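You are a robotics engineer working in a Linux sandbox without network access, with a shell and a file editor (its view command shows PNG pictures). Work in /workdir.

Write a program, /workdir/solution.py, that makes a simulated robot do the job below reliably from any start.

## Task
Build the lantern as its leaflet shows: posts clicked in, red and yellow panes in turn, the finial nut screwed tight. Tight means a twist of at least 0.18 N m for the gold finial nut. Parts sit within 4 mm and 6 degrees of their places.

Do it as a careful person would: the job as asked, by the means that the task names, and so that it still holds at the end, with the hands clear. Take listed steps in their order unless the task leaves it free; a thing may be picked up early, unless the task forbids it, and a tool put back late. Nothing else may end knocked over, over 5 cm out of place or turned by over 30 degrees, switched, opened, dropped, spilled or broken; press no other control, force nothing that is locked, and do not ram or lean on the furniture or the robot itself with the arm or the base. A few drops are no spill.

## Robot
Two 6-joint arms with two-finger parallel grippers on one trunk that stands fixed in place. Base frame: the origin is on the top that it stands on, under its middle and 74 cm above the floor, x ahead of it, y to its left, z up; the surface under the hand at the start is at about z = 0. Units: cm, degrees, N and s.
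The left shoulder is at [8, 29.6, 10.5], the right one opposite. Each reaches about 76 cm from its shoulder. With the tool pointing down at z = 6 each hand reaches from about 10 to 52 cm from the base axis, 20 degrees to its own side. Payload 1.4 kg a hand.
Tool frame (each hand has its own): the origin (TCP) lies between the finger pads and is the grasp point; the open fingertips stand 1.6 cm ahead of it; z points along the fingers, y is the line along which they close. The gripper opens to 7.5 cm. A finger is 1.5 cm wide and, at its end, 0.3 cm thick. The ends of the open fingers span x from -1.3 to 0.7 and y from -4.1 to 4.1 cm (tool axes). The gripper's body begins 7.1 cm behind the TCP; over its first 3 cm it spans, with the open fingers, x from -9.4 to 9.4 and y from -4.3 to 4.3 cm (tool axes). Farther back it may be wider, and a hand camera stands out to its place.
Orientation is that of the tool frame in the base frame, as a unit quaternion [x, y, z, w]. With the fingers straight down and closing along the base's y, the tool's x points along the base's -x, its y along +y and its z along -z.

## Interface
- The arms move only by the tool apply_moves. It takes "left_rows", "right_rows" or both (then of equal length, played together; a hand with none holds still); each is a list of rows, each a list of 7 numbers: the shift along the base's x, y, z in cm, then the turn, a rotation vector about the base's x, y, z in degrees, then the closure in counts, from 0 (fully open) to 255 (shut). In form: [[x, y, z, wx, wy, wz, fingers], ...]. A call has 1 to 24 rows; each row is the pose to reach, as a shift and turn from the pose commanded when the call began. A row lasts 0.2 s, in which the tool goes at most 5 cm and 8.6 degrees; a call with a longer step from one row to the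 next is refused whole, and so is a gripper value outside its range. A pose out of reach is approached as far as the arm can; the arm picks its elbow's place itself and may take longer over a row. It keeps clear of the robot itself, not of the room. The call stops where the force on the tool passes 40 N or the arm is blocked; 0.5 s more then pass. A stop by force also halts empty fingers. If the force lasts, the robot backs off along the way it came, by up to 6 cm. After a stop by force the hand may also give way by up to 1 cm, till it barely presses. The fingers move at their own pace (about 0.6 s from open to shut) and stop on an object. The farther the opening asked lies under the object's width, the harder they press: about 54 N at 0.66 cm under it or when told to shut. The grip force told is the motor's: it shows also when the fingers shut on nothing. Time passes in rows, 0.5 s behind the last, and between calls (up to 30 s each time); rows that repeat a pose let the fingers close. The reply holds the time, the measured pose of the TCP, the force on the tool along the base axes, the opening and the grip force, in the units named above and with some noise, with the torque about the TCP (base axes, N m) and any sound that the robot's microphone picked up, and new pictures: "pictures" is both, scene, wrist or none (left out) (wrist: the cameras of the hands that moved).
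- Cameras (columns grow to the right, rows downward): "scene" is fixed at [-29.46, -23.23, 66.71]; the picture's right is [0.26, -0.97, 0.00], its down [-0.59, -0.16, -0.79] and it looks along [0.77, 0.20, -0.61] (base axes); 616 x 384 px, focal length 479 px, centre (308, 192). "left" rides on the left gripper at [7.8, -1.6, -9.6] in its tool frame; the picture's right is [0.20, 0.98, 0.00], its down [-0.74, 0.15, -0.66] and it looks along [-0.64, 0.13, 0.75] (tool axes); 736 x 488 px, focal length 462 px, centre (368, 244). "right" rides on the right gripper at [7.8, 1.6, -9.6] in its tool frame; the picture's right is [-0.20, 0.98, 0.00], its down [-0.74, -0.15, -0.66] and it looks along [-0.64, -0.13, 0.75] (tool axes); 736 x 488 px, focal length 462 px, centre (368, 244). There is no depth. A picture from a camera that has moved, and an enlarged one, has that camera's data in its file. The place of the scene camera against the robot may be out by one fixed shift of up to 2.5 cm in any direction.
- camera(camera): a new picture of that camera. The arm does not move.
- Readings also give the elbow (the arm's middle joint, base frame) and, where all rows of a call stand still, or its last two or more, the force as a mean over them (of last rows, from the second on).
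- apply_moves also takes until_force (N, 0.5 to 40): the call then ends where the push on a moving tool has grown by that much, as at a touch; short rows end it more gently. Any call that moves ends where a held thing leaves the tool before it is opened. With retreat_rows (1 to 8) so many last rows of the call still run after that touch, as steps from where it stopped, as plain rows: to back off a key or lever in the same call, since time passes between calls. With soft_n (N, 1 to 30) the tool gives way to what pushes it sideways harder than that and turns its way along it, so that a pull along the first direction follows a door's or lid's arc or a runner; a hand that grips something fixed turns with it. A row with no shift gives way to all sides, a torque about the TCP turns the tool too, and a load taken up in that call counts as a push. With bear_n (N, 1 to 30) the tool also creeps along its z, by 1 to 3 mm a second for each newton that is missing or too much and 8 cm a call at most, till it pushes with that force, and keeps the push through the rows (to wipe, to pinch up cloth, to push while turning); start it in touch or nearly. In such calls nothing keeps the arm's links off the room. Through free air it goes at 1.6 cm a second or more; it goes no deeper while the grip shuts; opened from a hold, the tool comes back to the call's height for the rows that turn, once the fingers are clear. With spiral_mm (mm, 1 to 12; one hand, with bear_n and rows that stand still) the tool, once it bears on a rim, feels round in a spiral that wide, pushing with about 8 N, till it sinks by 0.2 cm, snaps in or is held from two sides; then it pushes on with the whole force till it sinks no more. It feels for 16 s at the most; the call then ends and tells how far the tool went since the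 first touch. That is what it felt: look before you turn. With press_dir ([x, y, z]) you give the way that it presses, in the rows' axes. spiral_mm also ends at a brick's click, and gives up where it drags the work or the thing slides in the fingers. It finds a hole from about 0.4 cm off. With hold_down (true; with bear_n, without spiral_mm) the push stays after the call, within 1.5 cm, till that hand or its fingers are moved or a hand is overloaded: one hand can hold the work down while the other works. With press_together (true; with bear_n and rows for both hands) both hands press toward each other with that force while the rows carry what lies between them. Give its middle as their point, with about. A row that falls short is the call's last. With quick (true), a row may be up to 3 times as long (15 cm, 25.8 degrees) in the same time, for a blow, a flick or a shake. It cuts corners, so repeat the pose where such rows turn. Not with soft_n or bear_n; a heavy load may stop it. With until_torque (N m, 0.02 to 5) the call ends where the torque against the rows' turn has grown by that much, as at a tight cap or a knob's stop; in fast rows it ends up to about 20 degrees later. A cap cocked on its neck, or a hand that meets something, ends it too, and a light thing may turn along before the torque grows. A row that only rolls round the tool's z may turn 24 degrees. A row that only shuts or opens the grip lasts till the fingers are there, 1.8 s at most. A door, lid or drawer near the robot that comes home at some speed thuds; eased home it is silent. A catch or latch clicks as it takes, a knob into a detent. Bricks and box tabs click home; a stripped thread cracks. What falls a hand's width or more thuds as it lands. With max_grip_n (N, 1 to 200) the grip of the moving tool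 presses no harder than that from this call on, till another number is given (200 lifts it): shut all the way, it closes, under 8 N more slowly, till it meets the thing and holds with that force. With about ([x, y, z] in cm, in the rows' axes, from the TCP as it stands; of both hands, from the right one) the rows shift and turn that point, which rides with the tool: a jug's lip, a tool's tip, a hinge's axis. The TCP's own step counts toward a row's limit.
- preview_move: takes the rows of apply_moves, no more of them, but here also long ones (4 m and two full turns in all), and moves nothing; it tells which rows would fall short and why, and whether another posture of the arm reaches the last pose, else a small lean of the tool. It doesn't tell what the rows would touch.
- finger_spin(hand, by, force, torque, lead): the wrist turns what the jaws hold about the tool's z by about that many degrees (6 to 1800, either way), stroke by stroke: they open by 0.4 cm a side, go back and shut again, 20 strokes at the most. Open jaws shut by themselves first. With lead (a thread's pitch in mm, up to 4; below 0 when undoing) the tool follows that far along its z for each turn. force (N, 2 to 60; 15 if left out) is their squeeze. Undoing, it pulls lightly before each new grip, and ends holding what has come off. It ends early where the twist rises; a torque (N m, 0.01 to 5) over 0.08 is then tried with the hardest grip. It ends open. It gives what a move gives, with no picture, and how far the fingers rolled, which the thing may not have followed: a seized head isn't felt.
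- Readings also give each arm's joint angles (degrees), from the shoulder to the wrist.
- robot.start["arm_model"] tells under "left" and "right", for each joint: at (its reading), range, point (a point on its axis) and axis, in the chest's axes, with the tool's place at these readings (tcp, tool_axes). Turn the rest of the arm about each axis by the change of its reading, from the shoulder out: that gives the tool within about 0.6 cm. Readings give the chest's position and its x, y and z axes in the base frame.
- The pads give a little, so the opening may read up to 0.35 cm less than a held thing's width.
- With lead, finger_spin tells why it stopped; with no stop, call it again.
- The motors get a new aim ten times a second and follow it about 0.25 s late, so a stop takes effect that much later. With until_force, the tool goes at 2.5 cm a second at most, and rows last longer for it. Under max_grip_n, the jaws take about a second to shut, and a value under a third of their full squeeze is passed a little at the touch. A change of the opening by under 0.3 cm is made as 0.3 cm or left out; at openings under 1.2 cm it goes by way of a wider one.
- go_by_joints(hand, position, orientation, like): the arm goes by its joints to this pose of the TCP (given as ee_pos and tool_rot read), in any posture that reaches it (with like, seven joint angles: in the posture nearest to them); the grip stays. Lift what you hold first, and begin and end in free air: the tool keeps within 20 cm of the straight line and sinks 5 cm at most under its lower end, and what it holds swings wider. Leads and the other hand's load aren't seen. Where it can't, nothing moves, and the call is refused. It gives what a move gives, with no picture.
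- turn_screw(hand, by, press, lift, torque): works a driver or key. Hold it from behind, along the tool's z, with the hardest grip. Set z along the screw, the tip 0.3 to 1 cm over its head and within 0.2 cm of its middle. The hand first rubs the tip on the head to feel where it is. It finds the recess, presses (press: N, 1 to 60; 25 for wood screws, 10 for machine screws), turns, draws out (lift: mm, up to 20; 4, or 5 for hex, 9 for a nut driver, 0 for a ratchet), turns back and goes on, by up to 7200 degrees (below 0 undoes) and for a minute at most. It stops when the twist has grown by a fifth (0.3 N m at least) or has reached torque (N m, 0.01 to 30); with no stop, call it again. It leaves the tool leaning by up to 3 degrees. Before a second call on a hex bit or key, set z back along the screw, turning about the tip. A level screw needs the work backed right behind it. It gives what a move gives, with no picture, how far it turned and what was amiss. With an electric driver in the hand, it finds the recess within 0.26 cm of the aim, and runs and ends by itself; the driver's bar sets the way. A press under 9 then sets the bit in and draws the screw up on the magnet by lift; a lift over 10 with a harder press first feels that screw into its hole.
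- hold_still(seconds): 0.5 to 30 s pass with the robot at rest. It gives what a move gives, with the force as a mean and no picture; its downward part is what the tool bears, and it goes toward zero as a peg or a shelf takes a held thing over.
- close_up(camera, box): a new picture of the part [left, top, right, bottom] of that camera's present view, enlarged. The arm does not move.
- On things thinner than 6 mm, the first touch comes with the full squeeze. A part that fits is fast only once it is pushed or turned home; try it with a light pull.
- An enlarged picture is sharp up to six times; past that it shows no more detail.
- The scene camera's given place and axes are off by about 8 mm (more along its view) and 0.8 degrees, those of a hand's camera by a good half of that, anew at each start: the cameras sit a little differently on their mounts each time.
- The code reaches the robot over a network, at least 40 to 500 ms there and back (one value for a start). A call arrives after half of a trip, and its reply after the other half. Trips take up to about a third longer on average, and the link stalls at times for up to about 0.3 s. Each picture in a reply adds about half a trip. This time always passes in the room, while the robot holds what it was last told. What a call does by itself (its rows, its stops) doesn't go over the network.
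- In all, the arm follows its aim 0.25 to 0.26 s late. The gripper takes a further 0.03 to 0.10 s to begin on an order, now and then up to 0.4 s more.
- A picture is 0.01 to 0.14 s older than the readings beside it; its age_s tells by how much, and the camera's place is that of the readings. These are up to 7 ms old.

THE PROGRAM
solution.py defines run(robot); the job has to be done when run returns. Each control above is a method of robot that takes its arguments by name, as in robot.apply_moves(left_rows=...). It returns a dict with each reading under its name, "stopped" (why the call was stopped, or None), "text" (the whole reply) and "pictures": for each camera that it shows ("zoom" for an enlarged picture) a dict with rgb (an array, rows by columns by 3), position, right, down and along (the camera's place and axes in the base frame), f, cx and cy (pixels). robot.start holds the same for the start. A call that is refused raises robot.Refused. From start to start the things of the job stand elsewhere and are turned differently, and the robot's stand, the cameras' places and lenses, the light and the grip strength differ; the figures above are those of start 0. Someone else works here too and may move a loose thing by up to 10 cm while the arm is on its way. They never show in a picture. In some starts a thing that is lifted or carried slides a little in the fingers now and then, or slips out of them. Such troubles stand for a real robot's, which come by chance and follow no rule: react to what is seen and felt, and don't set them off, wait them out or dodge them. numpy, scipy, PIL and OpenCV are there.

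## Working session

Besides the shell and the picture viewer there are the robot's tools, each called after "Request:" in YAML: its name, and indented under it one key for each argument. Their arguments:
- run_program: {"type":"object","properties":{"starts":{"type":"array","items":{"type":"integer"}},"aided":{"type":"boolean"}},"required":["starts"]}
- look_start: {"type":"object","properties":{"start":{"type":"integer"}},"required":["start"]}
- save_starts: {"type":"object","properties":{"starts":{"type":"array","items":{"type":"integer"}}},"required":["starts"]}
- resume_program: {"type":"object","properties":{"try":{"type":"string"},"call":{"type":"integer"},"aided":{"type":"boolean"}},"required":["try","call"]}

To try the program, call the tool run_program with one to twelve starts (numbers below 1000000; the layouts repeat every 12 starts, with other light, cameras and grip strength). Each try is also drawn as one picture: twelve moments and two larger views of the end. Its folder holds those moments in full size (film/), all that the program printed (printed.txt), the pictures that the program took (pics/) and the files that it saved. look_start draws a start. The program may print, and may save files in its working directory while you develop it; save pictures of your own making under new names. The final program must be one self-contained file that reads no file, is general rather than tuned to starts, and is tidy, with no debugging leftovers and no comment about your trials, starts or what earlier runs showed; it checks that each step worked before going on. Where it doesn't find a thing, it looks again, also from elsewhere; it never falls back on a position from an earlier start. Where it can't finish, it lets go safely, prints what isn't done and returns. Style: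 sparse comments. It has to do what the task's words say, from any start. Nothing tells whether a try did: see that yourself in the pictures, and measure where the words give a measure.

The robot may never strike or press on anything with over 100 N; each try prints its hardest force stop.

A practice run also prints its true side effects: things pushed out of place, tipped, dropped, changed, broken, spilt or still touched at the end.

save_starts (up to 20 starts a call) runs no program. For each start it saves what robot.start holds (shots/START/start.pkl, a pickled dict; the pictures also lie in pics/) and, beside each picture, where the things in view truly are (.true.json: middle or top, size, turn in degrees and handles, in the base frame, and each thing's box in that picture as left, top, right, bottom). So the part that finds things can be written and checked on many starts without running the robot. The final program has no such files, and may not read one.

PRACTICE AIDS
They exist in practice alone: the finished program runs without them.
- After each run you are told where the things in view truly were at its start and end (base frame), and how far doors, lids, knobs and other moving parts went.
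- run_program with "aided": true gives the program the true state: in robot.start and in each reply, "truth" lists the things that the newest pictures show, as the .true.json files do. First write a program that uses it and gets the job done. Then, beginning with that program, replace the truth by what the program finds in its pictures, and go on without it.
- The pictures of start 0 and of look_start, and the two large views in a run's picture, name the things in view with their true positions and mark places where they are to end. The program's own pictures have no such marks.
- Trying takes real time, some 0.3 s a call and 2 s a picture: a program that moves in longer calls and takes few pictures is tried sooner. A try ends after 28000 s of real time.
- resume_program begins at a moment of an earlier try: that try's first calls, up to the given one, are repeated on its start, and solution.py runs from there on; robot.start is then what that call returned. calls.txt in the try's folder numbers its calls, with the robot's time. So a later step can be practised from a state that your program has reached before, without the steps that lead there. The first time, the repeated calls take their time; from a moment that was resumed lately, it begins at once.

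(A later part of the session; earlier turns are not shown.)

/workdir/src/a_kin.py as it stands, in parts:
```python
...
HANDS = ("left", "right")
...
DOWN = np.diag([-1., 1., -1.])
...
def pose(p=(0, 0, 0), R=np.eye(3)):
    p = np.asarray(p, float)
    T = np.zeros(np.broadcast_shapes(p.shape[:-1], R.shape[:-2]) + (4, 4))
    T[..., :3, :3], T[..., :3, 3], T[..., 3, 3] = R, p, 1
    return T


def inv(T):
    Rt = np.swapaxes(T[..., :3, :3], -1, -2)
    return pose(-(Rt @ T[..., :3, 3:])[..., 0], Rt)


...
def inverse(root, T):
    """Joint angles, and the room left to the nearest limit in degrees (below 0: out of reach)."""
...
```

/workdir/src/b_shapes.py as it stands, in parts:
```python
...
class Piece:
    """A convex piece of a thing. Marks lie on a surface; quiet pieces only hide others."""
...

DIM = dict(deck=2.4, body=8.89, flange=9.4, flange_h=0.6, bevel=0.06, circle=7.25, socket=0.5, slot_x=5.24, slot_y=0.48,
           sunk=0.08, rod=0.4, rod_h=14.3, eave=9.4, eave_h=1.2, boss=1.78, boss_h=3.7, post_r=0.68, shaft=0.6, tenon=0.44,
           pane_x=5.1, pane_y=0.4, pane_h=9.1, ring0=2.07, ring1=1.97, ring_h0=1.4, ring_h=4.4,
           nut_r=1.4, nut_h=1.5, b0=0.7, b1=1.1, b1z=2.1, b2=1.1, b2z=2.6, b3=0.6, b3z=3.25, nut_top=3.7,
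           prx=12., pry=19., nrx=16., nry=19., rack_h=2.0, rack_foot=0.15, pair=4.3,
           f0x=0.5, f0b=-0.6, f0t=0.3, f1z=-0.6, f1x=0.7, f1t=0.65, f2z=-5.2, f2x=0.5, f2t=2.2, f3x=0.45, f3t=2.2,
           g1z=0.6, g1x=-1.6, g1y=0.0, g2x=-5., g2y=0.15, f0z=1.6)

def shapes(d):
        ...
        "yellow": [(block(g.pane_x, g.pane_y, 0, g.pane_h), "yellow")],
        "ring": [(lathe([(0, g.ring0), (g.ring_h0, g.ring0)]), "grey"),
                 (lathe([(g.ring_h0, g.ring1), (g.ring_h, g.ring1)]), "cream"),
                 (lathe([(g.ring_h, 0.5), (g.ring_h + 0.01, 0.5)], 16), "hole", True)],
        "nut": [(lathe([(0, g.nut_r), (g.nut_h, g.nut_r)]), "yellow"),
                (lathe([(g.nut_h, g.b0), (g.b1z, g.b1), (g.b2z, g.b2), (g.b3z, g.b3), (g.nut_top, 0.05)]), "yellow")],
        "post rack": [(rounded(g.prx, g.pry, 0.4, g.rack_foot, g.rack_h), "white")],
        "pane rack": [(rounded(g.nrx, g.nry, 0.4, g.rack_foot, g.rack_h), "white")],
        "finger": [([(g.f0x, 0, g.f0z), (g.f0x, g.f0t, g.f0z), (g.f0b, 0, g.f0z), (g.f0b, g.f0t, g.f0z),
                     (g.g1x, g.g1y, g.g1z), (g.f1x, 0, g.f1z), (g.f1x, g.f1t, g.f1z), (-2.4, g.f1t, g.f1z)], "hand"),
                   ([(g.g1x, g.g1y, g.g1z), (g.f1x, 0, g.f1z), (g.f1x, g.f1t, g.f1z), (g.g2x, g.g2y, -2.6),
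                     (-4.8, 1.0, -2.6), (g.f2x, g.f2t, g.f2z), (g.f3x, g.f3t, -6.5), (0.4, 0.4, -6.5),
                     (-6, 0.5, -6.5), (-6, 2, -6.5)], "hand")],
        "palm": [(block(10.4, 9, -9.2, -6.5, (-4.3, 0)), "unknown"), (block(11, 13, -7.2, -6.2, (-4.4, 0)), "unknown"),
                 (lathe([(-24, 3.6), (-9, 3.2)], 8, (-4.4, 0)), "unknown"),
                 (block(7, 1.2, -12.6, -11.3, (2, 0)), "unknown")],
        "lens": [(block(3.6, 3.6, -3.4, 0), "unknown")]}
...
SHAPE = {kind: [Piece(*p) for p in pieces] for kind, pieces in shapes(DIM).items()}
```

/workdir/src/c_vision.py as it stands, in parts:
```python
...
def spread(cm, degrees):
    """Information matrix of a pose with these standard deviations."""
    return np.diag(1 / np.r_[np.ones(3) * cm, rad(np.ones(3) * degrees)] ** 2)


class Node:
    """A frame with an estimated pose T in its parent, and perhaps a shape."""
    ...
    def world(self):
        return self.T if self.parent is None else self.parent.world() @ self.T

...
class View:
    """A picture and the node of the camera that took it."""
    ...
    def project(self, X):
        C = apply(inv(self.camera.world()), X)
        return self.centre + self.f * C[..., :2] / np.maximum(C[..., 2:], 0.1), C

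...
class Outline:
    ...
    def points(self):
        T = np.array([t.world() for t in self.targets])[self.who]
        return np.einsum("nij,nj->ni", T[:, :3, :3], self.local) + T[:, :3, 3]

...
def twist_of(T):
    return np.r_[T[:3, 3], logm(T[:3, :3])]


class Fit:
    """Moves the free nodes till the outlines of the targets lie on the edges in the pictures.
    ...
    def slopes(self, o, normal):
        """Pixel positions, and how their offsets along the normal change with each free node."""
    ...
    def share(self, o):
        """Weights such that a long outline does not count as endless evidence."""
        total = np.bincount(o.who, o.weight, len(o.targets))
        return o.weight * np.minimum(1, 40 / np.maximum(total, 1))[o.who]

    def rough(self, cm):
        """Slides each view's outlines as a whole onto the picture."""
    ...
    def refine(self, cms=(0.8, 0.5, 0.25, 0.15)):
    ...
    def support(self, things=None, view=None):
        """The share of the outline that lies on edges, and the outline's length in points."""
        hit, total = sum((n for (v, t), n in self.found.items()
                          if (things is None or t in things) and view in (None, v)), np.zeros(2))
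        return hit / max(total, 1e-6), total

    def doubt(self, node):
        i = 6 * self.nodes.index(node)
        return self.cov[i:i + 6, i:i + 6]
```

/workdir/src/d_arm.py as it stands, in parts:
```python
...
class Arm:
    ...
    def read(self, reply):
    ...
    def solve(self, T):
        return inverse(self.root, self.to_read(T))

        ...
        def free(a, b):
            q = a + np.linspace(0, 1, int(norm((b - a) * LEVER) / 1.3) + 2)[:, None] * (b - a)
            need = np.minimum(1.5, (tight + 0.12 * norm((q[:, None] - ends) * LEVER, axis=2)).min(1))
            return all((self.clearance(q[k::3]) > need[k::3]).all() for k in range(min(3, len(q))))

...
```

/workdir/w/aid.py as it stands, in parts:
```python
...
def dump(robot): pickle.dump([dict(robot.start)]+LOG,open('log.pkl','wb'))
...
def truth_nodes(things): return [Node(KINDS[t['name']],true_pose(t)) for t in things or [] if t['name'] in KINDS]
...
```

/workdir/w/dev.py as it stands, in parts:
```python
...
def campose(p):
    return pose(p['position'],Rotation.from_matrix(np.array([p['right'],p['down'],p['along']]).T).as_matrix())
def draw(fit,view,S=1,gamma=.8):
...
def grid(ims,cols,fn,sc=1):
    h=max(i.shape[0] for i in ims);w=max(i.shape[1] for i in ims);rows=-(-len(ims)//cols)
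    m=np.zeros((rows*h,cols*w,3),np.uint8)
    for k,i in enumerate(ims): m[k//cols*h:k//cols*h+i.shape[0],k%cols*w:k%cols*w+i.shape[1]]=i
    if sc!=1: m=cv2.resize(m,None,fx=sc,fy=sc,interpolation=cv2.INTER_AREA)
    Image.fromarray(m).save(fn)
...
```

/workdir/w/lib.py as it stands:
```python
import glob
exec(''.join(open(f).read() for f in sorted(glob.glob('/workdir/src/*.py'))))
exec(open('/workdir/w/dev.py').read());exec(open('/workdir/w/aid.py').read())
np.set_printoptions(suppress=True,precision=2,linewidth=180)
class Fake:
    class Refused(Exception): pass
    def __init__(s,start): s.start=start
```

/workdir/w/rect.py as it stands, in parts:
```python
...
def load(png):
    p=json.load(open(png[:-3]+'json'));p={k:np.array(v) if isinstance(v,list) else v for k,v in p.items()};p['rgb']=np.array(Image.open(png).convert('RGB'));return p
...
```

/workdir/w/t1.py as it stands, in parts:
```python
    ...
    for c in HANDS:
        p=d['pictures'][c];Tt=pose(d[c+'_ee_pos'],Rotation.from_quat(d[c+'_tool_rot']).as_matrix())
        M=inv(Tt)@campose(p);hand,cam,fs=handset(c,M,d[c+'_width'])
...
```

Request:
run_program:
  starts: [4,7,0]
  aided: true

```text
start 4: the program ran to its end; ended at 208 s after 114 calls; force stops 0; side effects: none; picture: runs/009_start4/film.png
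truly, at the start (base frame, cm): lantern base middle [23.4, -10.6, 7.2], turned 94.0 degrees; red lantern pane middle [29.9, -33.0, 5.1], turned -89.0 degrees; yellow lantern pane middle [30.0, -41.6, 5.1], turned -89.0 degrees; red lantern pane middle [37.5, -41.5, 5.1], turned -89.0 degrees; yellow lantern pane middle [37.4, -32.9, 5.1], turned -89.0 degrees; red lantern pane middle [44.9, -32.8, 5.1], turned -89.0 degrees; yellow lantern pane middle [45.0, -41.4, 5.1], turned -89.0 degrees; ring light middle [49.8, 14.5, 2.2], turned -154.0 degrees; lantern roof middle [47.8, -15.4, 1.9], turned -100.0 degrees; lantern post middle [26.4, 20.6, 5.3], turned -91.0 degrees; lantern post middle [26.3, 13.6, 5.3], turned -91.0 degrees; lantern post middle [33.4, 20.4, 5.3], turned -91.0 degrees; lantern post middle [33.3, 13.4, 5.3], turned -91.0 degrees; lantern post middle [40.4, 20.3, 5.3], turned -91.0 degrees; lantern post middle [40.3, 13.3, 5.3], turned -91.0 degrees; gold finial nut middle [44.3, 2.8, 1.3], turned 176.0 degrees
truly, at the end (base frame, cm): lantern base middle [23.4, -10.6, 7.2], turned 94.0 degrees; red lantern pane middle [29.9, -33.0, 5.1], turned -89.0 degrees; yellow lantern pane middle [30.0, -41.6, 5.1], turned -89.0 degrees; red lantern pane middle [37.5, -41.5, 5.1], turned -89.0 degrees; yellow lantern pane middle [37.4, -32.9, 5.1], turned -89.0 degrees; red lantern pane middle [44.9, -32.8, 5.1], turned -89.0 degrees; yellow lantern pane middle [45.0, -41.4, 5.1], turned -89.0 degrees; ring light middle [49.8, 14.5, 2.2], turned -154.0 degrees; lantern roof middle [47.8, -15.4, 1.9], turned -100.0 degrees; lantern post middle [26.3, 13.6, 5.3], turned -91.0 degrees; lantern post middle [33.3, 13.4, 5.3], turned -91.0 degrees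; lantern post middle [40.3, 13.3, 5.3], turned -91.0 degrees; gold finial nut middle [44.3, 2.8, 1.3], turned 176.0 degrees; fork carton middle [31.0, 29.4, 2.8], turned -90.0 degrees; short gold divider middle [31.0, 33.4, 1.8], turned 0.0 degrees; long gold divider middle [38.5, 36.9, 1.8], turned 0.0 degrees
1 0.11 [ -80.    1.  102.   45.   20. -101.]
left base 37 0.26 [-67.  14.  74.  82.   1.  53.]
left base 31 0.09 [-78.   8.  89.  68.  18.  63.]
left base 35 0.09 [-59.  18.  71.  80.  -7.  39.]
left base 39 0.09 [-60.   6.  88.  69.  -7.  51.]
left base 37 0.03 [-64.  11.  81.  80.  -5.  81.]
left base 33 0.11 [-55.  11.  89.  54. -21. -67.]
left base 28 0.1 [-66.  17.  73.  79. -10.  33.]
left base 45 0.08 [-81.  11.  84.  73.  15.  23.]
left base 32 0.09 [-49.  17.  74.  77. -19. 111.]
left base 26 0.07 [-79.  14.  76.  80.  13.  63.]
left base 32 0.09 [-65.  12.  82.  67. -11. -27.]
left base 40 0.09 [-57.  15.  74.  72.  -7.  78.]
left base 28 0.1 [-75.   3.  91.  68.   6. -12.]
left roof 2 0.1 [-46.  32.  57.  64.   3.  66.]
left roof 2 0.11 [-53.  32.  63.  48.  10. -75.]
left post rack 41 0.1 [ -56.   -5.   99.   79.   27. -104.]
left post rack 28 0.09 [-22. -12. 100.  76. -14. -23.]
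left post rack 29 0.1 [ -4.  -1. 102.  70. -25. -71.]
left ring 116 0.12 [-34.  24.  88.  49.  33. -71.]
left ring 113 0.12 [-14.  15.  90.  54.  -9. -63.]
left nut 446 0.13 [-29.  33.  69.  59. -25.  31.]
left nut 421 0.12 [-39.  33.  61.  68.   1. -42.]
right base 20 0.1 [ 37. -10. 103.  76.   6. -90.]
right base 21 0.11 [ 55. -26. 111.  76.  -4.  97.]
right base 29 0.09 [ 32.  -6. 100.  77.  16.  84.]
right base 22 0.09 [ 68. -15. 104.  81.  -9.  51.]
right base 28 0.09 [ 17. -15. 114.  79.  27.  47.]
right base 23 0.1 [ 23. -31. 115.  73.  12. -87.]
right base 23 0.08 [  7. -21. 111.  81.  26. -93.]
right base 24 0.09 [ 29. -14.  99.  80.  23.  59.]
right base 25 0.09 [ 48. -17. 112.  73.   1.  98.]
right base 24 0.03 [ 49. -14. 104.  81.   4.  64.]
right base 21 0.08 [ 65. -12. 109.  79. -16. -81.]
right base 25 0.08 [ 40. -25. 111.  80.   7.  21.]
right base 32 0.09 [ 58. -22. 115.  72. -11. 103.]
right base 32 0.08 [ 54. -18. 110.  79.  -9. -20.]
right roof 54 0.08 [ 5. 16. 74. 82. 17. 36.]
right roof 48 0.08 [ 35.  18.  71.  78. -13.  57.]
right post rack 18 0.09 [60. 29. 60. 61. -1. 83.]
right post rack 18 0.11 [ 72.  10.  92.  51. -21. -46.]
right post rack 16 0.1 [ 53.  26.  60.  73.   9. -31.]
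right pane rack 28 0.11 [  1.  -0.  91.  75. -12.  88.]
right pane rack 31 0.08 [  4.  -2.  97.  79. -20. -60.]
right pane rack 51 0.09 [-14.  -7. 102.  73.   1.  63.]
right ring 54 0.12 [ 43.  30.  87.  14.  13. -14.]
right ring 54 0.1 [ 42.  41.  63.  41.  22. -42.]
right nut 519 0.1 [ 40.  46.  45.  81.  11. -49.]
right nut 515 0.11 [ 53.  26.  77.  56. -31.  67.]

start 7: the program ran to its end; ended at 171 s after 115 calls; force stops 0; side effects: none; picture: runs/009_start7/film.png
truly, at the start (base frame, cm): lantern base middle [32.0, -11.0, 7.2], turned -90.0 degrees; red lantern pane middle [36.1, -26.1, 5.1], turned -102.0 degrees; yellow lantern pane middle [34.3, -34.5, 5.1], turned -102.0 degrees; red lantern pane middle [41.7, -36.1, 5.1], turned -102.0 degrees; yellow lantern pane middle [43.5, -27.7, 5.1], turned -102.0 degrees; red lantern pane middle [50.8, -29.3, 5.1], turned -102.0 degrees; yellow lantern pane middle [49.0, -37.7, 5.1], turned -102.0 degrees; ring light middle [16.7, -4.5, 2.2], turned 152.0 degrees; lantern roof middle [50.7, -10.6, 1.9], turned -90.0 degrees; lantern post middle [29.2, 22.1, 5.3], turned -108.0 degrees; lantern post middle [27.0, 15.5, 5.3], turned -108.0 degrees; lantern post middle [35.8, 19.9, 5.3], turned -108.0 degrees; lantern post middle [33.6, 13.3, 5.3], turned -108.0 degrees; lantern post middle [42.5, 17.7, 5.3], turned -108.0 degrees; lantern post middle [40.2, 11.1, 5.3], turned -108.0 degrees; gold finial nut middle [54.6, 17.9, 1.3], turned -147.0 degrees
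truly, at the end (base frame, cm): lantern base middle [32.0, -11.0, 7.2], turned -90.0 degrees; red lantern pane middle [36.1, -26.1, 5.1], turned -102.0 degrees; yellow lantern pane middle [34.3, -34.5, 5.1], turned -102.0 degrees; red lantern pane middle [41.7, -36.1, 5.1], turned -102.0 degrees; yellow lantern pane middle [43.5, -27.7, 5.1], turned -102.0 degrees; red lantern pane middle [50.8, -29.3, 5.1], turned -102.0 degrees; yellow lantern pane middle [49.0, -37.7, 5.1], turned -102.0 degrees; ring light middle [18.6, -11.0, 2.2], turned 149.0 degrees; lantern roof middle [50.7, -10.6, 1.9], turned -90.0 degrees; lantern post middle [29.2, 22.1, 5.3], turned -108.0 degrees; lantern post middle [27.0, 15.5, 5.3], turned -108.0 degrees; lantern post middle [35.8, 19.9, 5.3], turned -108.0 degrees; lantern post middle [33.6, 13.3, 5.3], turned -108.0 degrees; lantern post middle [42.5, 17.7, 5.3], turned -108.0 degrees; lantern post middle [40.2, 11.1, 5.3], turned -108.0 degrees; gold finial nut middle [54.6, 17.9, 1.3], turned -147.0 degrees
left base 20 0.11 [ -70.    9.   93.   45.   20. -100.]
left base 27 0.1 [ -60.   -6.  108.   48.   -2. -101.]
left base 27 0.11 [-68.  18.  77.  69.  18.  65.]
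left base 35 0.1 [-58.  18.  74.  71.  -8.  23.]
left base 33 0.1 [-58.  30.  52.  80.  -5. -53.]
left base 34 0.03 [-66.  23.  62.  70.   5. -72.]
left base 31 0.1 [-67.  13.  79.  66.   9. -33.]
left base 24 0.09 [-46.  23.  64.  80. -11.  12.]
left base 38 0.08 [-70.  22.  70.  77.  15.  25.]
left base 29 0.08 [-64.  24.  60.  79.   6. -43.]
left base 25 0.03 [-75.  24.  64.  81.  19. -68.]
left base 35 0.08 [-59.  22.  67.  75.   2.  16.]
left base 28 0.08 [-48.  28.  57.  81. -11.  60.]
left base 34 0.08 [-58.  20.  68.  78.   2.   5.]
left roof 1 0.1 [-37.  33.  54.  69. -18.  17.]
left roof 1 0.09 [-51.  37.  46.  76.  20. -16.]
left post rack 37 0.09 [-38.  -2.  89.  76.  10. -96.]
left post rack 36 0.09 [-44.   0.  97.  74.  23.  76.]
left post rack 29 0.08 [-29.  -6.  98.  81.  -0.  15.]
left ring 312 0.07 [-79.  30.  74.  82.   2.  88.]
left ring 311 0.09 [-63.  26.  81.  62. -21.  16.]
left nut 129 0.12 [-31.  39.  65.  63.  25.  84.]
left nut 120 0.12 [-24.  21.  84.  51.  20. -46.]
right base 43 0.09 [ 32. -13. 100.  80.   1.   5.]
right base 54 0.08 [42. -7. 95. 82.  0. 59.]
right base 56 0.08 [23.  8. 86. 77. 16. 86.]
right base 48 0.09 [51. -3. 94. 79. -8. 46.]
right base 55 0.1 [ 12.  -3. 104.  73.  26.  54.]
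right base 61 0.1 [40. -4. 91. 81. -0. 61.]
right base 60 0.07 [14. -0. 97. 82. 23. 29.]
right base 47 0.04 [21. -2. 89. 77. 22. 63.]
right base 63 0.08 [ 16.  -7.  99.  82.  20. -42.]
right base 63 0.08 [ 58.  -2.  93.  80. -14.  61.]
right base 54 0.1 [ 48. -14. 111.  66. -16. -34.]
right base 47 0.09 [26. -9. 97. 81. 15. 75.]
right base 50 0.08 [ 52. -12. 101.  78.  -6.  19.]
right base 46 0.08 [14. 12. 86. 78. 29. 60.]
right roof 32 0.08 [ 17.  23.  66.  74.   5. -64.]
right roof 29 0.08 [16. 29. 59. 82. 11. 63.]
right post rack 11 0.08 [67. 27. 60. 72. -8. 12.]
right post rack 19 0.09 [50. 33. 53. 69. 14. 76.]
right post rack 13 0.08 [58. 32. 51. 79.  4. -7.]
right pane rack 26 0.09 [-0.  2. 88. 76.  4. 57.]
right pane rack 28 0.09 [ -1.  -4.  97.  72.   2. -31.]
right pane rack 35 0.09 [ 15.   9.  86.  75. -20.  92.]
right ring 354 0.12 [ 69. -15. 121.  66. -13.  31.]
right ring 333 0.09 [ 60.   5. 106.  73.   3.   7.]
right nut 22 0.11 [ 39.  36.  76.  17.   6. -17.]
right nut 21 0.1 [44. 47. 51. 38.  2.  0.]

start 0: the program ran to its end; ended at 206 s after 118 calls; force stops 0; side effects: none; picture: runs/009_start0/film.png
truly, at the start (base frame, cm): lantern base middle [36.1, -14.3, 7.2], turned 63.0 degrees; red lantern pane middle [54.3, -3.2, 5.1], turned 3.0 degrees; yellow lantern pane middle [62.9, -2.8, 5.1], turned 3.0 degrees; red lantern pane middle [62.5, 4.7, 5.1], turned 3.0 degrees; yellow lantern pane middle [53.9, 4.2, 5.1], turned 3.0 degrees; red lantern pane middle [53.6, 11.7, 5.1], turned 3.0 degrees; yellow lantern pane middle [62.2, 12.2, 5.1], turned 3.0 degrees; ring light middle [19.6, 14.4, 2.2], turned -33.0 degrees; lantern roof middle [35.4, 17.9, 1.9], turned 0.0 degrees; lantern post middle [10.4, -12.5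, 5.3], turned 1.0 degrees; lantern post middle [17.4, -12.4, 5.3], turned 1.0 degrees; lantern post middle [10.3, -5.5, 5.3], turned 1.0 degrees; lantern post middle [17.3, -5.4, 5.3], turned 1.0 degrees; lantern post middle [10.2, 1.5, 5.3], turned 1.0 degrees; lantern post middle [17.2, 1.6, 5.3], turned 1.0 degrees; gold finial nut middle [33.0, 5.2, 1.3], turned -111.0 degrees
truly, at the end (base frame, cm): lantern base middle [36.1, -14.3, 7.2], turned 63.0 degrees; red lantern pane middle [54.3, -3.2, 5.1], turned 3.0 degrees; yellow lantern pane middle [62.9, -2.8, 5.1], turned 3.0 degrees; red lantern pane middle [62.5, 4.7, 5.1], turned 3.0 degrees; yellow lantern pane middle [53.9, 4.2, 5.1], turned 3.0 degrees; red lantern pane middle [53.6, 11.7, 5.1], turned 3.0 degrees; yellow lantern pane middle [62.2, 12.2, 5.1], turned 3.0 degrees; ring light middle [19.6, 14.4, 2.2], turned -33.0 degrees; lantern roof middle [35.4, 17.9, 1.9], turned 0.0 degrees; lantern post middle [10.4, -12.5, 5.3], turned 1.0 degrees; lantern post middle [17.4, -12.4, 5.3], turned 1.0 degrees; lantern post middle [10.3, -5.5, 5.3], turned 1.0 degrees; lantern post middle [17.3, -5.4, 5.3], turned 1.0 degrees; lantern post middle [10.2, 1.5, 5.3], turned 1.0 degrees; lantern post middle [17.2, 1.6, 5.3], turned 1.0 degrees; gold finial nut middle [33.0, 5.2, 1.3], turned -111.0 degrees
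left base 18 0.11 [ -57.    5.   96.   49.   -3. -100.]
left base 20 0.11 [-65.  31.  59.  74.  17.  66.]
left base 12 0.09 [-56.  31.  54.  78.  -7.  23.]
left base 18 0.03 [-51.  29.  58.  76.  -7.  49.]
left base 20 0.1 [-51.  24.  70.  68. -11. -86.]
left base 17 0.1 [-43.  27.  62.  68. -12.  58.]
left base 13 0.1 [-59.  37.  49.  73.  10.  77.]
left base 13 0.09 [-58.  24.  67.  72.   1.  61.]
left base 15 0.08 [-42.  29.  58.  79. -18. 108.]
left base 11 0.08 [-51.  26.  62.  76. -12.  19.]
left base 20 0.03 [-48.  31.  57.  74. -13. -21.]
left base 17 0.03 [-50.  30.  56.  81. -10. -47.]
left base 6 0.09 [-55.  21.  69.  70.  -6.  21.]
left roof 23 0.1 [-20.  -0.  88.  76.  -1. -91.]
left roof 22 0.03 [-34.   2.  87.  76.  10. -83.]
left post rack 10 0.1 [-61. -11. 103.  73. -18.  64.]
left post rack 18 0.08 [-51.  -1.  95.  81. -30.  22.]
left post rack 19 0.09 [-73.  -3.  94.  76.   2.   7.]
left pane rack 6 0.1 [-32.  39.  46.  70.   7. -97.]
left pane rack 4 0.1 [-30.  26.  64.  65.   3.  13.]
left pane rack 7 0.1 [-30.  38.  42.  82.   1. -89.]
left ring 217 0.11 [-63.   3. 115.  75.  23. -43.]
left ring 198 0.11 [-42.  -8. 116.  82. -14. 107.]
left nut 673 0.1 [-22.  24.  87.  67. -44.  87.]
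left nut 645 0.12 [-31.   2. 104.  61. -22.  80.]
right base 39 0.08 [ 22. -10.  98.  80.   1.   5.]
right base 53 0.07 [32. -4. 92. 81.  0. 59.]
right base 52 0.08 [15. 11. 82. 78. 16. 86.]
right base 42 0.08 [41.  1. 91. 78. -8. 45.]
right base 45 0.09 [  5.  -0. 101.  73.  26.  56.]
right base 51 0.09 [31. -1. 88. 81. -0. 61.]
right base 54 0.07 [ 6.  4. 93. 81. 23. 31.]
right base 41 0.03 [13.  2. 86. 76. 22. 64.]
right base 51 0.08 [ 20.  -2.  93.  81.   3. -19.]
right base 51 0.07 [ 48.   2.  89.  79. -14.  59.]
right base 48 0.1 [ 39. -11. 108.  65. -16. -35.]
right base 39 0.1 [18. -6. 95. 81. 15. 75.]
right base 39 0.08 [42. -8. 98. 78. -5. 18.]
right base 38 0.08 [ 6. 16. 82. 79. 29. 61.]
right roof 9 0.08 [ 57.  34.  47.  79.   0. -16.]
right roof 10 0.07 [ 71.  38.  47.  80. -19. -38.]
right post rack 4 0.1 [ 55.  -4. 102.  75.  19.  52.]
right post rack 2 0.03 [ 51.  -3. 101.  79.  22.  48.]
right post rack 6 0.08 [ 69. -15. 103.  80.  -2. -70.]
right pane rack 3 0.09 [ 34.  39.  45.  70.  -6. -59.]
right pane rack 2 0.09 [38. 38. 48. 68. -4. 78.]
right ring 259 0.11 [ 65.  26.  73.  69.  15. -29.]
right ring 252 0.1 [ 77.  46.  48.  80. -10. -12.]
right nut 495 0.11 [45. 28. 76. 61.  1. 43.]
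right nut 456 0.1 [ 58.  27.  78.  64. -25.  53.]
```

```bash
cd /workdir && cat > w/cal.py <<'E'
exec(open('/workdir/w/lib.py').read())
def rebuild():
    for kind,pieces in shapes(DIM).items(): SHAPE[kind][:]=[Piece(*p) for p in pieces]
def calibrate(fits,names,iters=5,cms=(.15,),prior=0.3,verbose=True):
    d0={n:DIM[n] for n in names}
    for it in range(iters):
        S0=shapes(DIM);D=[]
        for n in names:
            S1=shapes({**DIM,n:DIM[n]+1e-3});D.append({k:[(np.array(a[0],float)-np.array(b[0],float))/1e-3 for a,b in zip(S1[k],S0[k])] for k in S0})
        m=len(names);Hp=np.eye(m)/prior**2;bp=np.array([(d0[n]-DIM[n]) for n in names])/prior**2;sup=[];rs=[]
        for f in fits:
            f.refine(cms);sup.append(f.support()[0]);n=6*len(f.nodes)
            H=np.zeros((n+m,n+m));b=np.zeros(n+m)
            for i,node in enumerate(f.nodes): H[6*i:6*i+6,6*i:6*i+6]=f.free[node][1];b[6*i:6*i+6]=-f.free[node][1]@twist_of(inv(f.free[node][0])@node.T)
            for o,goal,value,reach,noise in f.jobs:
                uv,J=f.slopes(o,o.normal);C=o.view.project(o.points())[1]
                g=np.c_[o.normal,-(o.normal*C[:,:2]).sum(1)/C[:,2]]*(o.view.f/C[:,2:])@o.view.camera.world()[:3,:3].T
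                Jp=np.zeros((len(uv),m));tg=o.tags
                for k,t in enumerate(o.targets):
                    gl=g@t.world()[:3,:3]
                    for j in range(len(t.pieces)):
                        s=(o.who==k)&(tg[:,0]==j)
                        if not s.any(): continue
                        a,c,u=tg[s,1].astype(int),tg[s,2].astype(int),tg[s,3:]
                        for p in range(m):
                            dP=D[p][t.kind][j];Jp[s,p]=(((1-u)*dP[a]+u*dP[c])*gl[s]).sum(1)
                miss=goal-(uv*o.normal).sum(1)[:,None];width=np.maximum(.5*reach*.6**it,1.5*noise)[:,None]
                like=value/(1+(miss/width)**2)**2;k=np.argmax(like,1)[:,None]
                miss,like=np.take_along_axis(miss,k,1)[:,0],np.take_along_axis(like,k,1)[:,0]
                w=f.share(o)*like*(1.5/width[:,0])**2;JJ=np.c_[J,Jp];H+=JJ.T@(JJ*w[:,None]);b+=JJ.T@(w*miss);rs+=list(miss[like>.2]*o.depth[like>.2]/o.view.f*10)
            K=np.linalg.solve(H[:n,:n],H[:n,n:]);Hp+=H[n:,n:]-H[n:,:n]@K;bp+=b[n:]-K.T@b[:n]
        dp=np.linalg.solve(Hp,bp);sd=np.sqrt(np.diag(np.linalg.inv(Hp)))
        for n,x in zip(names,dp): DIM[n]+=x
        rebuild()
        if verbose: print(it,'support',np.round(np.mean(sup),3),'rms mm',np.round(np.std(rs),3))
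    print(', '.join(f'{n}={DIM[n]:.3f}({s:.3f})' for n,s in zip(names,sd)))
def savedim():
    import re,textwrap
    s=open('/workdir/src/b_shapes.py').read()
    t='DIM = dict('+textwrap.fill(', '.join(f'{k}={round(float(v),3)}' for k,v in DIM.items()),110,subsequent_indent=' '*11)+')\n'
    open('/workdir/src/b_shapes.py','w').write(re.sub(r'DIM = dict\(.*?\)\n',t,s,1,re.S))
def readpose(d,c): return pose(d[c+'_ee_pos'],Rotation.from_quat(d[c+'_tool_rot']).as_matrix())
def handset(M,w,T=None):
    hand=Node('palm',pose([0,0,100],DOWN) if T is None else T);cam=Node('cam',M,hand)
    return hand,cam,[Node('finger',pose([0,s*w/2,0],np.diag([1.,s,1])),hand) for s in(1,-1)]
E
cat > w/t3.py <<'E'
exec(open('w/cal.py').read())
L=pickle.load(open('runs/007_start2/log.pkl','rb'))
ims=[]
for e in L:
    if e['tag'] in('g0','g150','g255'):
        p=list(e['pictures'].values())[0];print(e['tag'],e['w'],e['hand'])
        ims.append(cv2.resize((255*(p['rgb'][130:330,200:600]/255)**.6).astype(np.uint8),None,fx=2.3,fy=2.3,interpolation=cv2.INTER_CUBIC))
d=pickle.load(open('shots/4/start.pkl','rb'));ims.append(cv2.resize((255*(d['pictures']['left']['rgb'][130:330,180:580]/255)**.6).astype(np.uint8),None,fx=2.3,fy=2.3,interpolation=cv2.INTER_CUBIC))
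grid(ims,2,'w/a.png')
E
python3 w/t3.py
```

```text
g0 7.42 right
g150 3.1 right
g255 0.0 right
```

View /workdir/w/a.png

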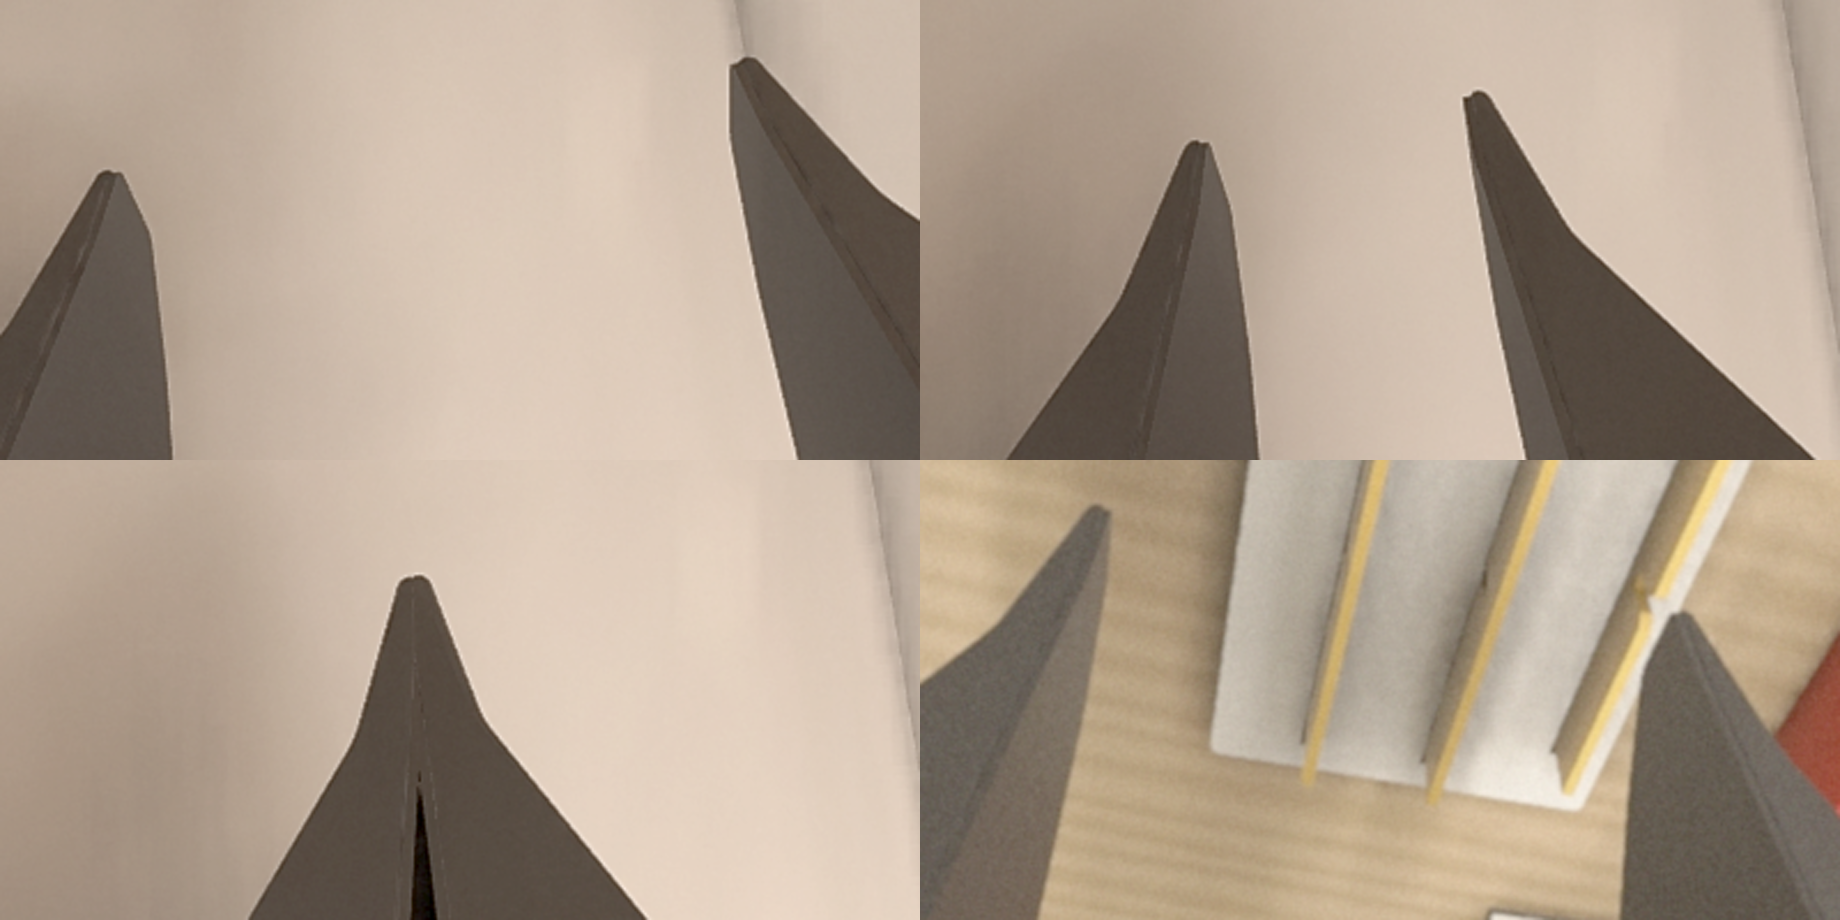

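```bash
cd /workdir && python3 - <<'E'
import re
s=open('src/b_shapes.py').read()
s=s.replace('''f0x=0.5, f0b=-0.6, f0t=0.3, f1z=-0.6, f1x=0.7, f1t=0.65, f2z=-5.2, f2x=0.5, f2t=2.2, f3x=0.45, f3t=2.2,
           g1z=0.6, g1x=-1.6, g1y=0.0, g2x=-5., g2y=0.15, f0z=1.6)''','''ax=0.35, ay=0.0, az=1.6, by=0.25, cx=-1.0, cy=0., cz=1.6, kx=0.6, ky=0.65, kz=-0.6, ex=-5., ey=0.2, fx=0.5, fy=2.2, fz=-5.2, gy=2.2)''')
i=s.index('        "finger": [');j=s.index('        "palm"')
s=s[:i]+'''        "finger": [([(g.ax, g.ay, g.az), (g.ax, g.by, g.az), (g.cx, g.cy, g.cz), (g.cx, 0.25, g.cz),
                     (g.kx, 0.05, g.kz), (g.kx, g.ky, g.kz), (-1.5, 0.4, g.kz)], "hand"),
                   ([(g.cx, g.cy, g.cz), (g.kx, 0.05, g.kz), (g.kx, g.ky, g.kz), (g.ex, g.ey, -2.6),
                     (-4.6, 1.0, -2.6), (g.fx, g.fy, g.fz), (0.45, g.gy, -6.5), (0.4, 0.4, -6.5),
                     (-6, 0.5, -6.5), (-6, 1.8, -6.5)], "hand")],
'''+s[j:]
open('src/b_shapes.py','w').write(s)
E
cat > w/t3.py <<'E'
exec(open('w/cal.py').read())
fits=[]
def mk(c,M,pics):
    hand=Node('palm',pose([0,0,100],DOWN));cam=Node('cam',M,hand);out=[]
    for p,w in pics:
        fs=[Node('finger',pose([0,s*w/2,0],np.diag([1.,s,1])),hand) for s in(1,-1)]
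        f=Fit([(View(p,cam),fs)],{cam:(M.copy(),spread(.35,.5))},[hand]+fs);f.M=M;f.cam=cam;f.c=c;out.append(f)
    return out
class Multi(Fit):
    def __init__(s,fs): s.fs=fs;s.free=fs[0].free;s.nodes=fs[0].nodes;s.looks=[l for f in fs for l in f.looks];s.M=fs[0].M;s.cam=fs[0].cam;s.c=fs[0].c
    def outlines(s,gap): return [o for f in s.fs for o in f.outlines(gap)]
for s in range(12):
    d=pickle.load(open(f'shots/{s}/start.pkl','rb'))
    for c in HANDS:
        p=d['pictures'][c];M=inv(readpose(d,c))@campose(p);pics=[(p,d[c+'_width'])]
        if s==2 and c=='right': pics=[(list(e['pictures'].values())[0],e['w']) for e in pickle.load(open('runs/007_start2/log.pkl','rb')) if e['tag'].startswith('g')]
        if s in(0,4,7): pics+=[(e['pictures'][c],e['last'][c+'_width']) for e in pickle.load(open(f'runs/009_start{s}/log.pkl','rb'))[1:] if c in e['pictures']][:16:4]
        fs=mk(c,M,pics);fs[0].rough(1.2);f=Multi(fs).refine((.6,.4,.2,.1));fits.append(f)
calibrate(fits,'ax ay az by cx cy cz kx ky kz ex ey fx fy fz gy'.split(),iters=7,cms=(.25,))
savedim()
E=[]
for f in fits:
    f.refine((.15,.1));e=twist_of(inv(f.M)@f.cam.T)*[10,10,10,57,57,57];E.append(e);print(f.c,f.M[:3,3],e,np.round(f.support(),2))
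print(np.mean(E,0),np.std(E,0))
grid([draw(f,f.looks[k][0],2)[200:,300:1300] for f,k in ((fits[5],0),(fits[5],3),(fits[5],6),(fits[8],0),(fits[1],0),(fits[14],2))],3,'w/a.png',.62)
E
python3 w/t3.py
```

```text
0 support 0.594 rms mm 0.451
1 support 0.775 rms mm 0.206
2 support 0.816 rms mm 0.144
3 support 0.835 rms mm 0.128
4 support 0.831 rms mm 0.126
5 support 0.83 rms mm 0.125
6 support 0.828 rms mm 0.125
ax=0.974(0.029), ay=-0.079(0.008), az=1.663(0.033), by=0.173(0.005), cx=-0.290(0.034), cy=-0.088(0.007), cz=1.646(0.037), kx=1.010(0.025), ky=0.632(0.005), kz=-1.042(0.031), ex=-4.172(0.039), ey=0.123(0.007), fx=1.008(0.025), fy=2.199(0.005), fz=-4.817(0.030), gy=2.524(0.011)
left [ 7.83 -1.58 -9.69] [ 3.39 -3.83 -0.23  0.44 -0.56  0.03] [  0.83 679.5 ]
right [ 7.87  1.68 -9.6 ] [-3.19 -3.74 -7.04  0.11  0.93 -0.57] [  0.86 652.72]
left [ 7.77 -1.66 -9.7 ] [-1.31 -2.16  0.82  0.19 -0.85 -0.21] [  0.84 214.13]
right [ 7.82  1.58 -9.63] [ 6.08 -1.91  6.23  0.55  0.86 -0.53] [  0.75 215.27]
left [ 7.85 -1.64 -9.7 ] [ 0.06 -2.07  1.83  0.59 -0.73 -0.24] [  0.86 210.94]
right [ 7.85  1.57 -9.67] [-4.76 -3.76  7.9   0.16  0.1   0.13] [   0.83 1539.76]
left [ 7.88 -1.66 -9.7 ] [ 4.3  -1.48  2.43 -0.11 -0.22 -0.14] [  0.88 206.34]
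right [ 7.87  1.61 -9.59] [-5.78 -6.99 -3.57  0.28  0.24  0.  ] [  0.72 202.61]
left [ 7.79 -1.57 -9.71] [-3.49 -1.49 -3.91  0.03 -0.58 -0.2 ] [  0.81 651.29]
right [ 7.82  1.66 -9.6 ] [-6.69 -2.14 -1.98  0.44 -0.13 -0.59] [  0.74 663.01]
left [ 7.77 -1.66 -9.71] [ 8.84 -6.55 -1.57  0.3  -0.35 -0.5 ] [  0.81 202.32]
right [ 7.77  1.58 -9.6 ] [ 0.64 -5.16  0.95  0.39  0.32 -0.13] [  0.76 214.16]
left [ 7.79 -1.63 -9.69] [ 0.83 -2.87  8.32  0.31 -0.3  -0.4 ] [  0.84 217.42]
right [ 7.76  1.65 -9.61] [ 1.09 -4.93  2.05  0.19  0.72 -0.29] [  0.85 217.51]
left [ 7.8  -1.68 -9.7 ] [ 0.57 -4.43 -1.59 -0.14  0.17 -0.15] [  0.81 674.79]
right [ 7.81  1.6  -9.62] [-1.83 -2.62 -2.69  0.02  0.37 -0.23] [  0.73 670.38]
left [ 7.86 -1.6  -9.68] [ 1.51 -6.05 -5.36 -0.06 -0.34 -0.17] [  0.92 209.11]
right [ 7.86  1.67 -9.63] [-1.05 -4.81  5.58  0.02  0.58  0.32] [  0.83 212.94]
left [ 7.77 -1.65 -9.68] [ 1.91 -5.02  5.09  0.32 -0.48  0.02] [  0.89 212.81]
right [ 7.78  1.63 -9.63] [-0.88  0.19  3.83 -0.05  0.43  0.14] [  0.86 211.93]
left [ 7.86 -1.65 -9.73] [ 5.7  -3.42  1.65  0.37 -0.27  0.13] [  0.86 207.36]
right [ 7.86  1.6  -9.6 ] [-1.71 -2.55 12.26 -0.25  0.42 -0.18] [  0.71 217.55]
left [ 7.77 -1.61 -9.71] [ 4.26 -5.67 -2.34  0.18 -0.01  0.36] [  0.8  205.73]
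right [ 7.78  1.64 -9.65] [-4.85 -1.58  8.74  0.5   0.04 -0.05] [  0.97 214.39]
[ 0.15 -3.54  1.56  0.2   0.02 -0.14] [3.88 1.81 4.81 0.23 0.49 0.25]<string>:41: DeprecationWarning: 'count' is passed as positional argument
```

View /workdir/w/a.png

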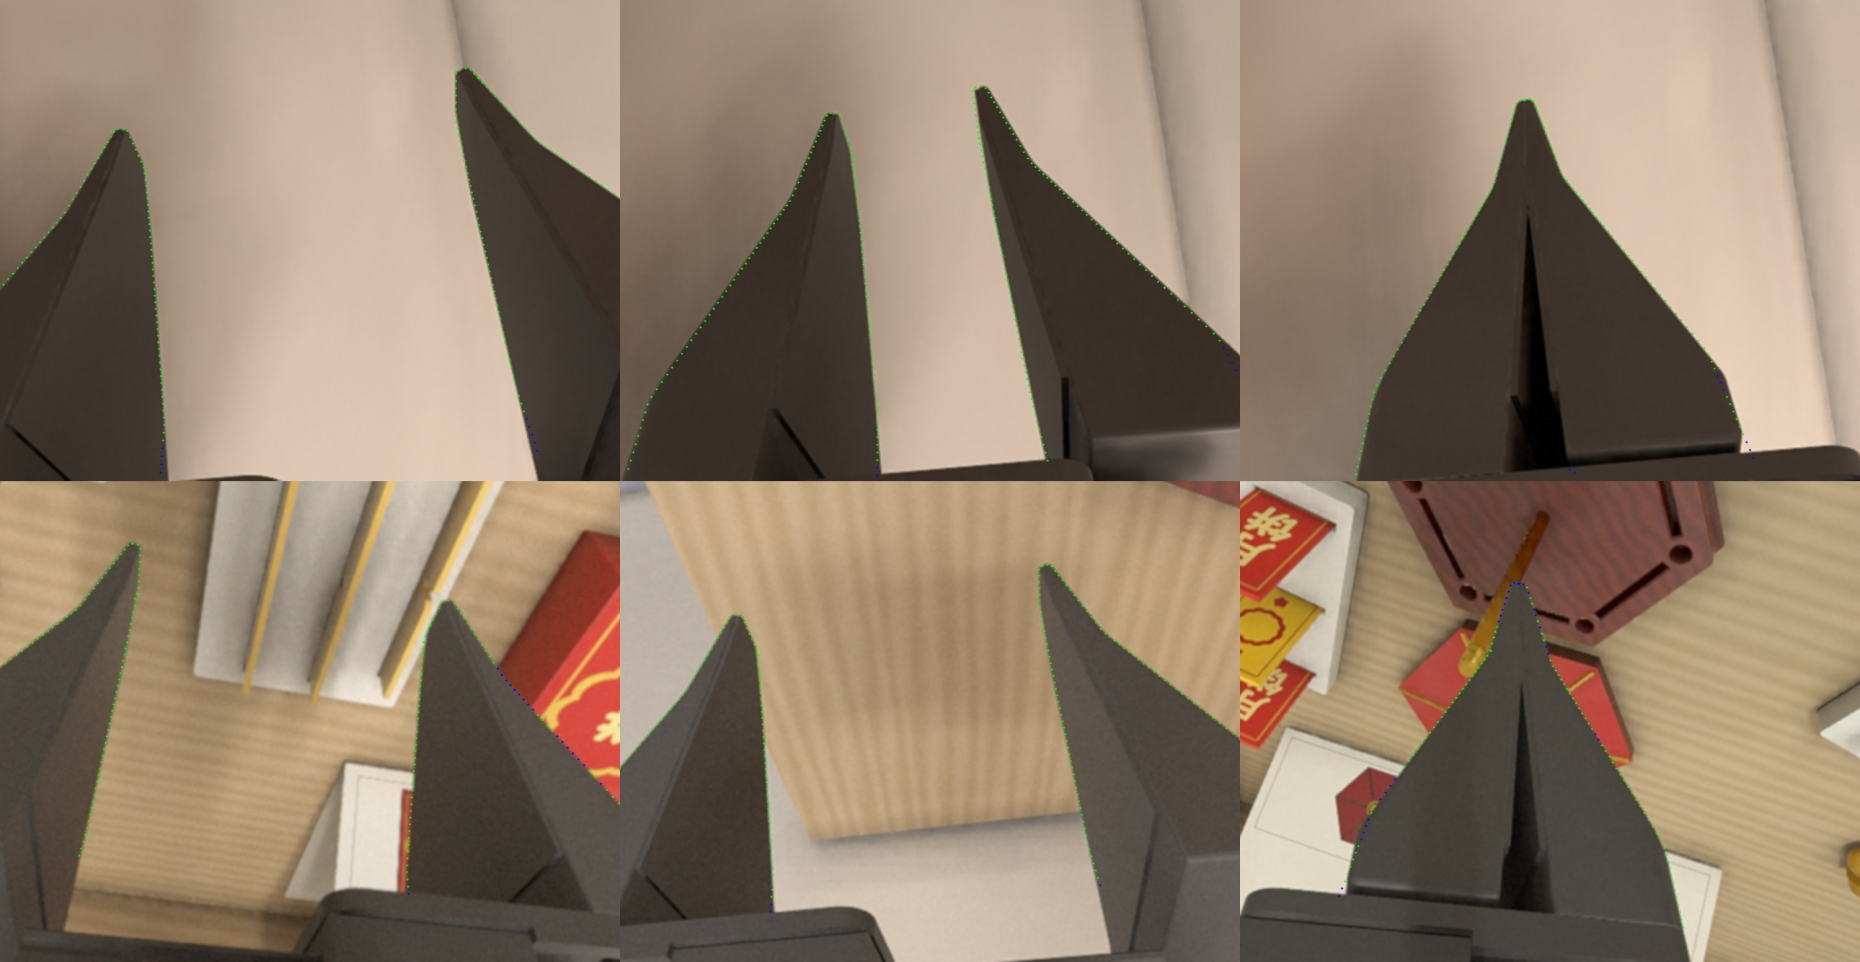

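```bash
cd /workdir && python3 - <<'E'
s=open('src/b_shapes.py').read()
i=s.index('        "finger": [');j=s.index('        "palm"')
s=s[:i]+'''        "finger": [([(0.68, -0.08, 1.61), (0.68, 0.17, 1.61), (-0.58, -0.09, 1.6), (-0.58, 0.25, 1.6),
                     (0.72, 0.05, -1.09), (0.72, 0.63, -1.09), (-1.8, 0.4, -1.09)], "hand"),
                   ([(-0.58, -0.09, 1.6), (0.72, 0.05, -1.09), (0.72, 0.63, -1.09), (-4.46, 0.12, -2.65), (-4.9, 1, -2.65),
                     (0.72, 2.2, -4.87), (0.16, 2.52, -6.55), (0.1, 0.4, -6.55), (-6.3, 0.5, -6.55), (-6.3, 1.8, -6.55)], "hand")],
'''+s[j:]
import re
s=re.sub(r",\s+ax=.*?\)\n",")\n",s,count=1,flags=re.S)
open('src/b_shapes.py','w').write(s)
E
sed -i 's/t,s,1,re.S/t,s,count=1,flags=re.S/' w/cal.py
cat >> w/cal.py <<'E'
def mount_fit(d,c,more=()):
    p=d['pictures'][c];M=inv(readpose(d,c))@campose(p);hand,cam,fs=handset(M,d[c+'_width'])
    f=Fit([(View(p,cam),fs)],{cam:(M.copy(),spread(.45,.45))},[hand]+fs).rough(1.4).refine((.6,.4,.2,.1))
    return M,cam.T.copy(),f
def load_views(run,kinds=None):
    L=pickle.load(open(run+'/log.pkl','rb'));mt={c:mount_fit(L[0],c) for c in HANDS};out=[]
    for e in L[1:]:
        c=e['cam'];key=list(e['pictures'])[0];p=e['pictures'][key]
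        if kinds and e['tag'].split(' ',1)[1] not in kinds: continue
        Tr=campose(p)@inv(mt[c][0]);hand,cam,fs=handset(mt[c][1],e['last'][c+'_width'],Tr)
        out.append(dict(c=c,view=View(p,cam),hand=hand,fs=fs,Tr=Tr,truth=e['truth'],tag=e['tag'],zoom=key=='zoom',q=inverse(np.array([6,30 if c=='left' else -30,10.5]),Tr)[0],start=L[0],run=run))
    return out
E
cat > w/t4.py <<'E'
exec(open('w/cal.py').read())
fits=[]
for s in (4,7,0):
  for v in load_views(f'runs/009_start{s}',['base']):
    th=truth_nodes(v['truth']);b=[t for t in th if t.kind=='base']
    f=Fit([(v['view'],b)],{v['hand']:(v['Tr'],spread(.7,3))},th+[v['hand']]+v['fs']).rough(4).refine((1.2,.8,.5,.25,.15));f.v=v;fits.append(f)
print(np.round([f.support()[0] for f in fits],2))
calibrate(fits,'body flange flange_h circle socket slot_x slot_y sunk rod rod_h'.split(),iters=5,cms=(.25,),prior=.2)
print(np.round([f.support()[0] for f in fits],2))
savedim()
grid([draw(f,f.looks[0][0],1.5)[:520,100:1000] for f in fits[::10]],3,'w/a.png',.7)
pickle.dump([(f.v['run'],f.v['c'],f.v['Tr'],f.v['hand'].T,f.v['q'],f.doubt(f.v['hand'])) for f in fits],open('w/err.pkl','wb'))
E
python3 w/t4.py
```

```text
[0.88 0.93 0.89 0.94 0.94 0.92 0.88 0.95 0.95 0.91 0.89 0.93 0.95 0.88 0.77 0.93 0.78 0.93 0.75 0.88 0.91 0.81 0.87 0.87 0.74 0.91 0.93 0.82 0.91 0.87 0.93 0.93 0.9  0.9  0.93
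 0.92 0.95 0.9  0.87 0.93 0.9  0.93 0.9  0.88 0.79 0.91 0.76 0.89 0.8  0.79 0.9  0.93 0.89 0.83 0.89 0.75 0.87 0.92 0.91 0.93 0.93 0.89 0.86 0.88 0.91 0.92 0.9  0.9  0.93 0.9
 0.93 0.92 0.79 0.93 0.83 0.92 0.89 0.86 0.91 0.93 0.93 0.87 0.95 0.83]
0 support 0.887 rms mm 0.391
1 support 0.925 rms mm 0.301
2 support 0.93 rms mm 0.256
3 support 0.932 rms mm 0.254
4 support 0.932 rms mm 0.253
body=8.841(0.021), flange=9.294(0.022), flange_h=0.652(0.023), circle=7.143(0.016), socket=0.550(0.003), slot_x=5.210(0.015), slot_y=0.498(0.003), sunk=0.012(0.007), rod=0.376(0.003), rod_h=14.144(0.035)
[0.92 0.95 0.94 0.95 0.94 0.94 0.93 0.96 0.95 0.93 0.92 0.94 0.93 0.95 0.89 0.96 0.89 0.97 0.88 0.92 0.97 0.91 0.94 0.93 0.83 0.96 0.94 0.91 0.94 0.9  0.95 0.94 0.94 0.94 0.95
 0.94 0.96 0.93 0.93 0.94 0.91 0.93 0.95 0.93 0.9  0.94 0.85 0.93 0.9  0.89 0.93 0.96 0.94 0.93 0.93 0.88 0.91 0.96 0.95 0.95 0.96 0.94 0.91 0.91 0.97 0.94 0.95 0.92 0.96 0.95
 0.95 0.94 0.82 0.95 0.93 0.93 0.94 0.95 0.95 0.95 0.93 0.93 0.97 0.92]
```

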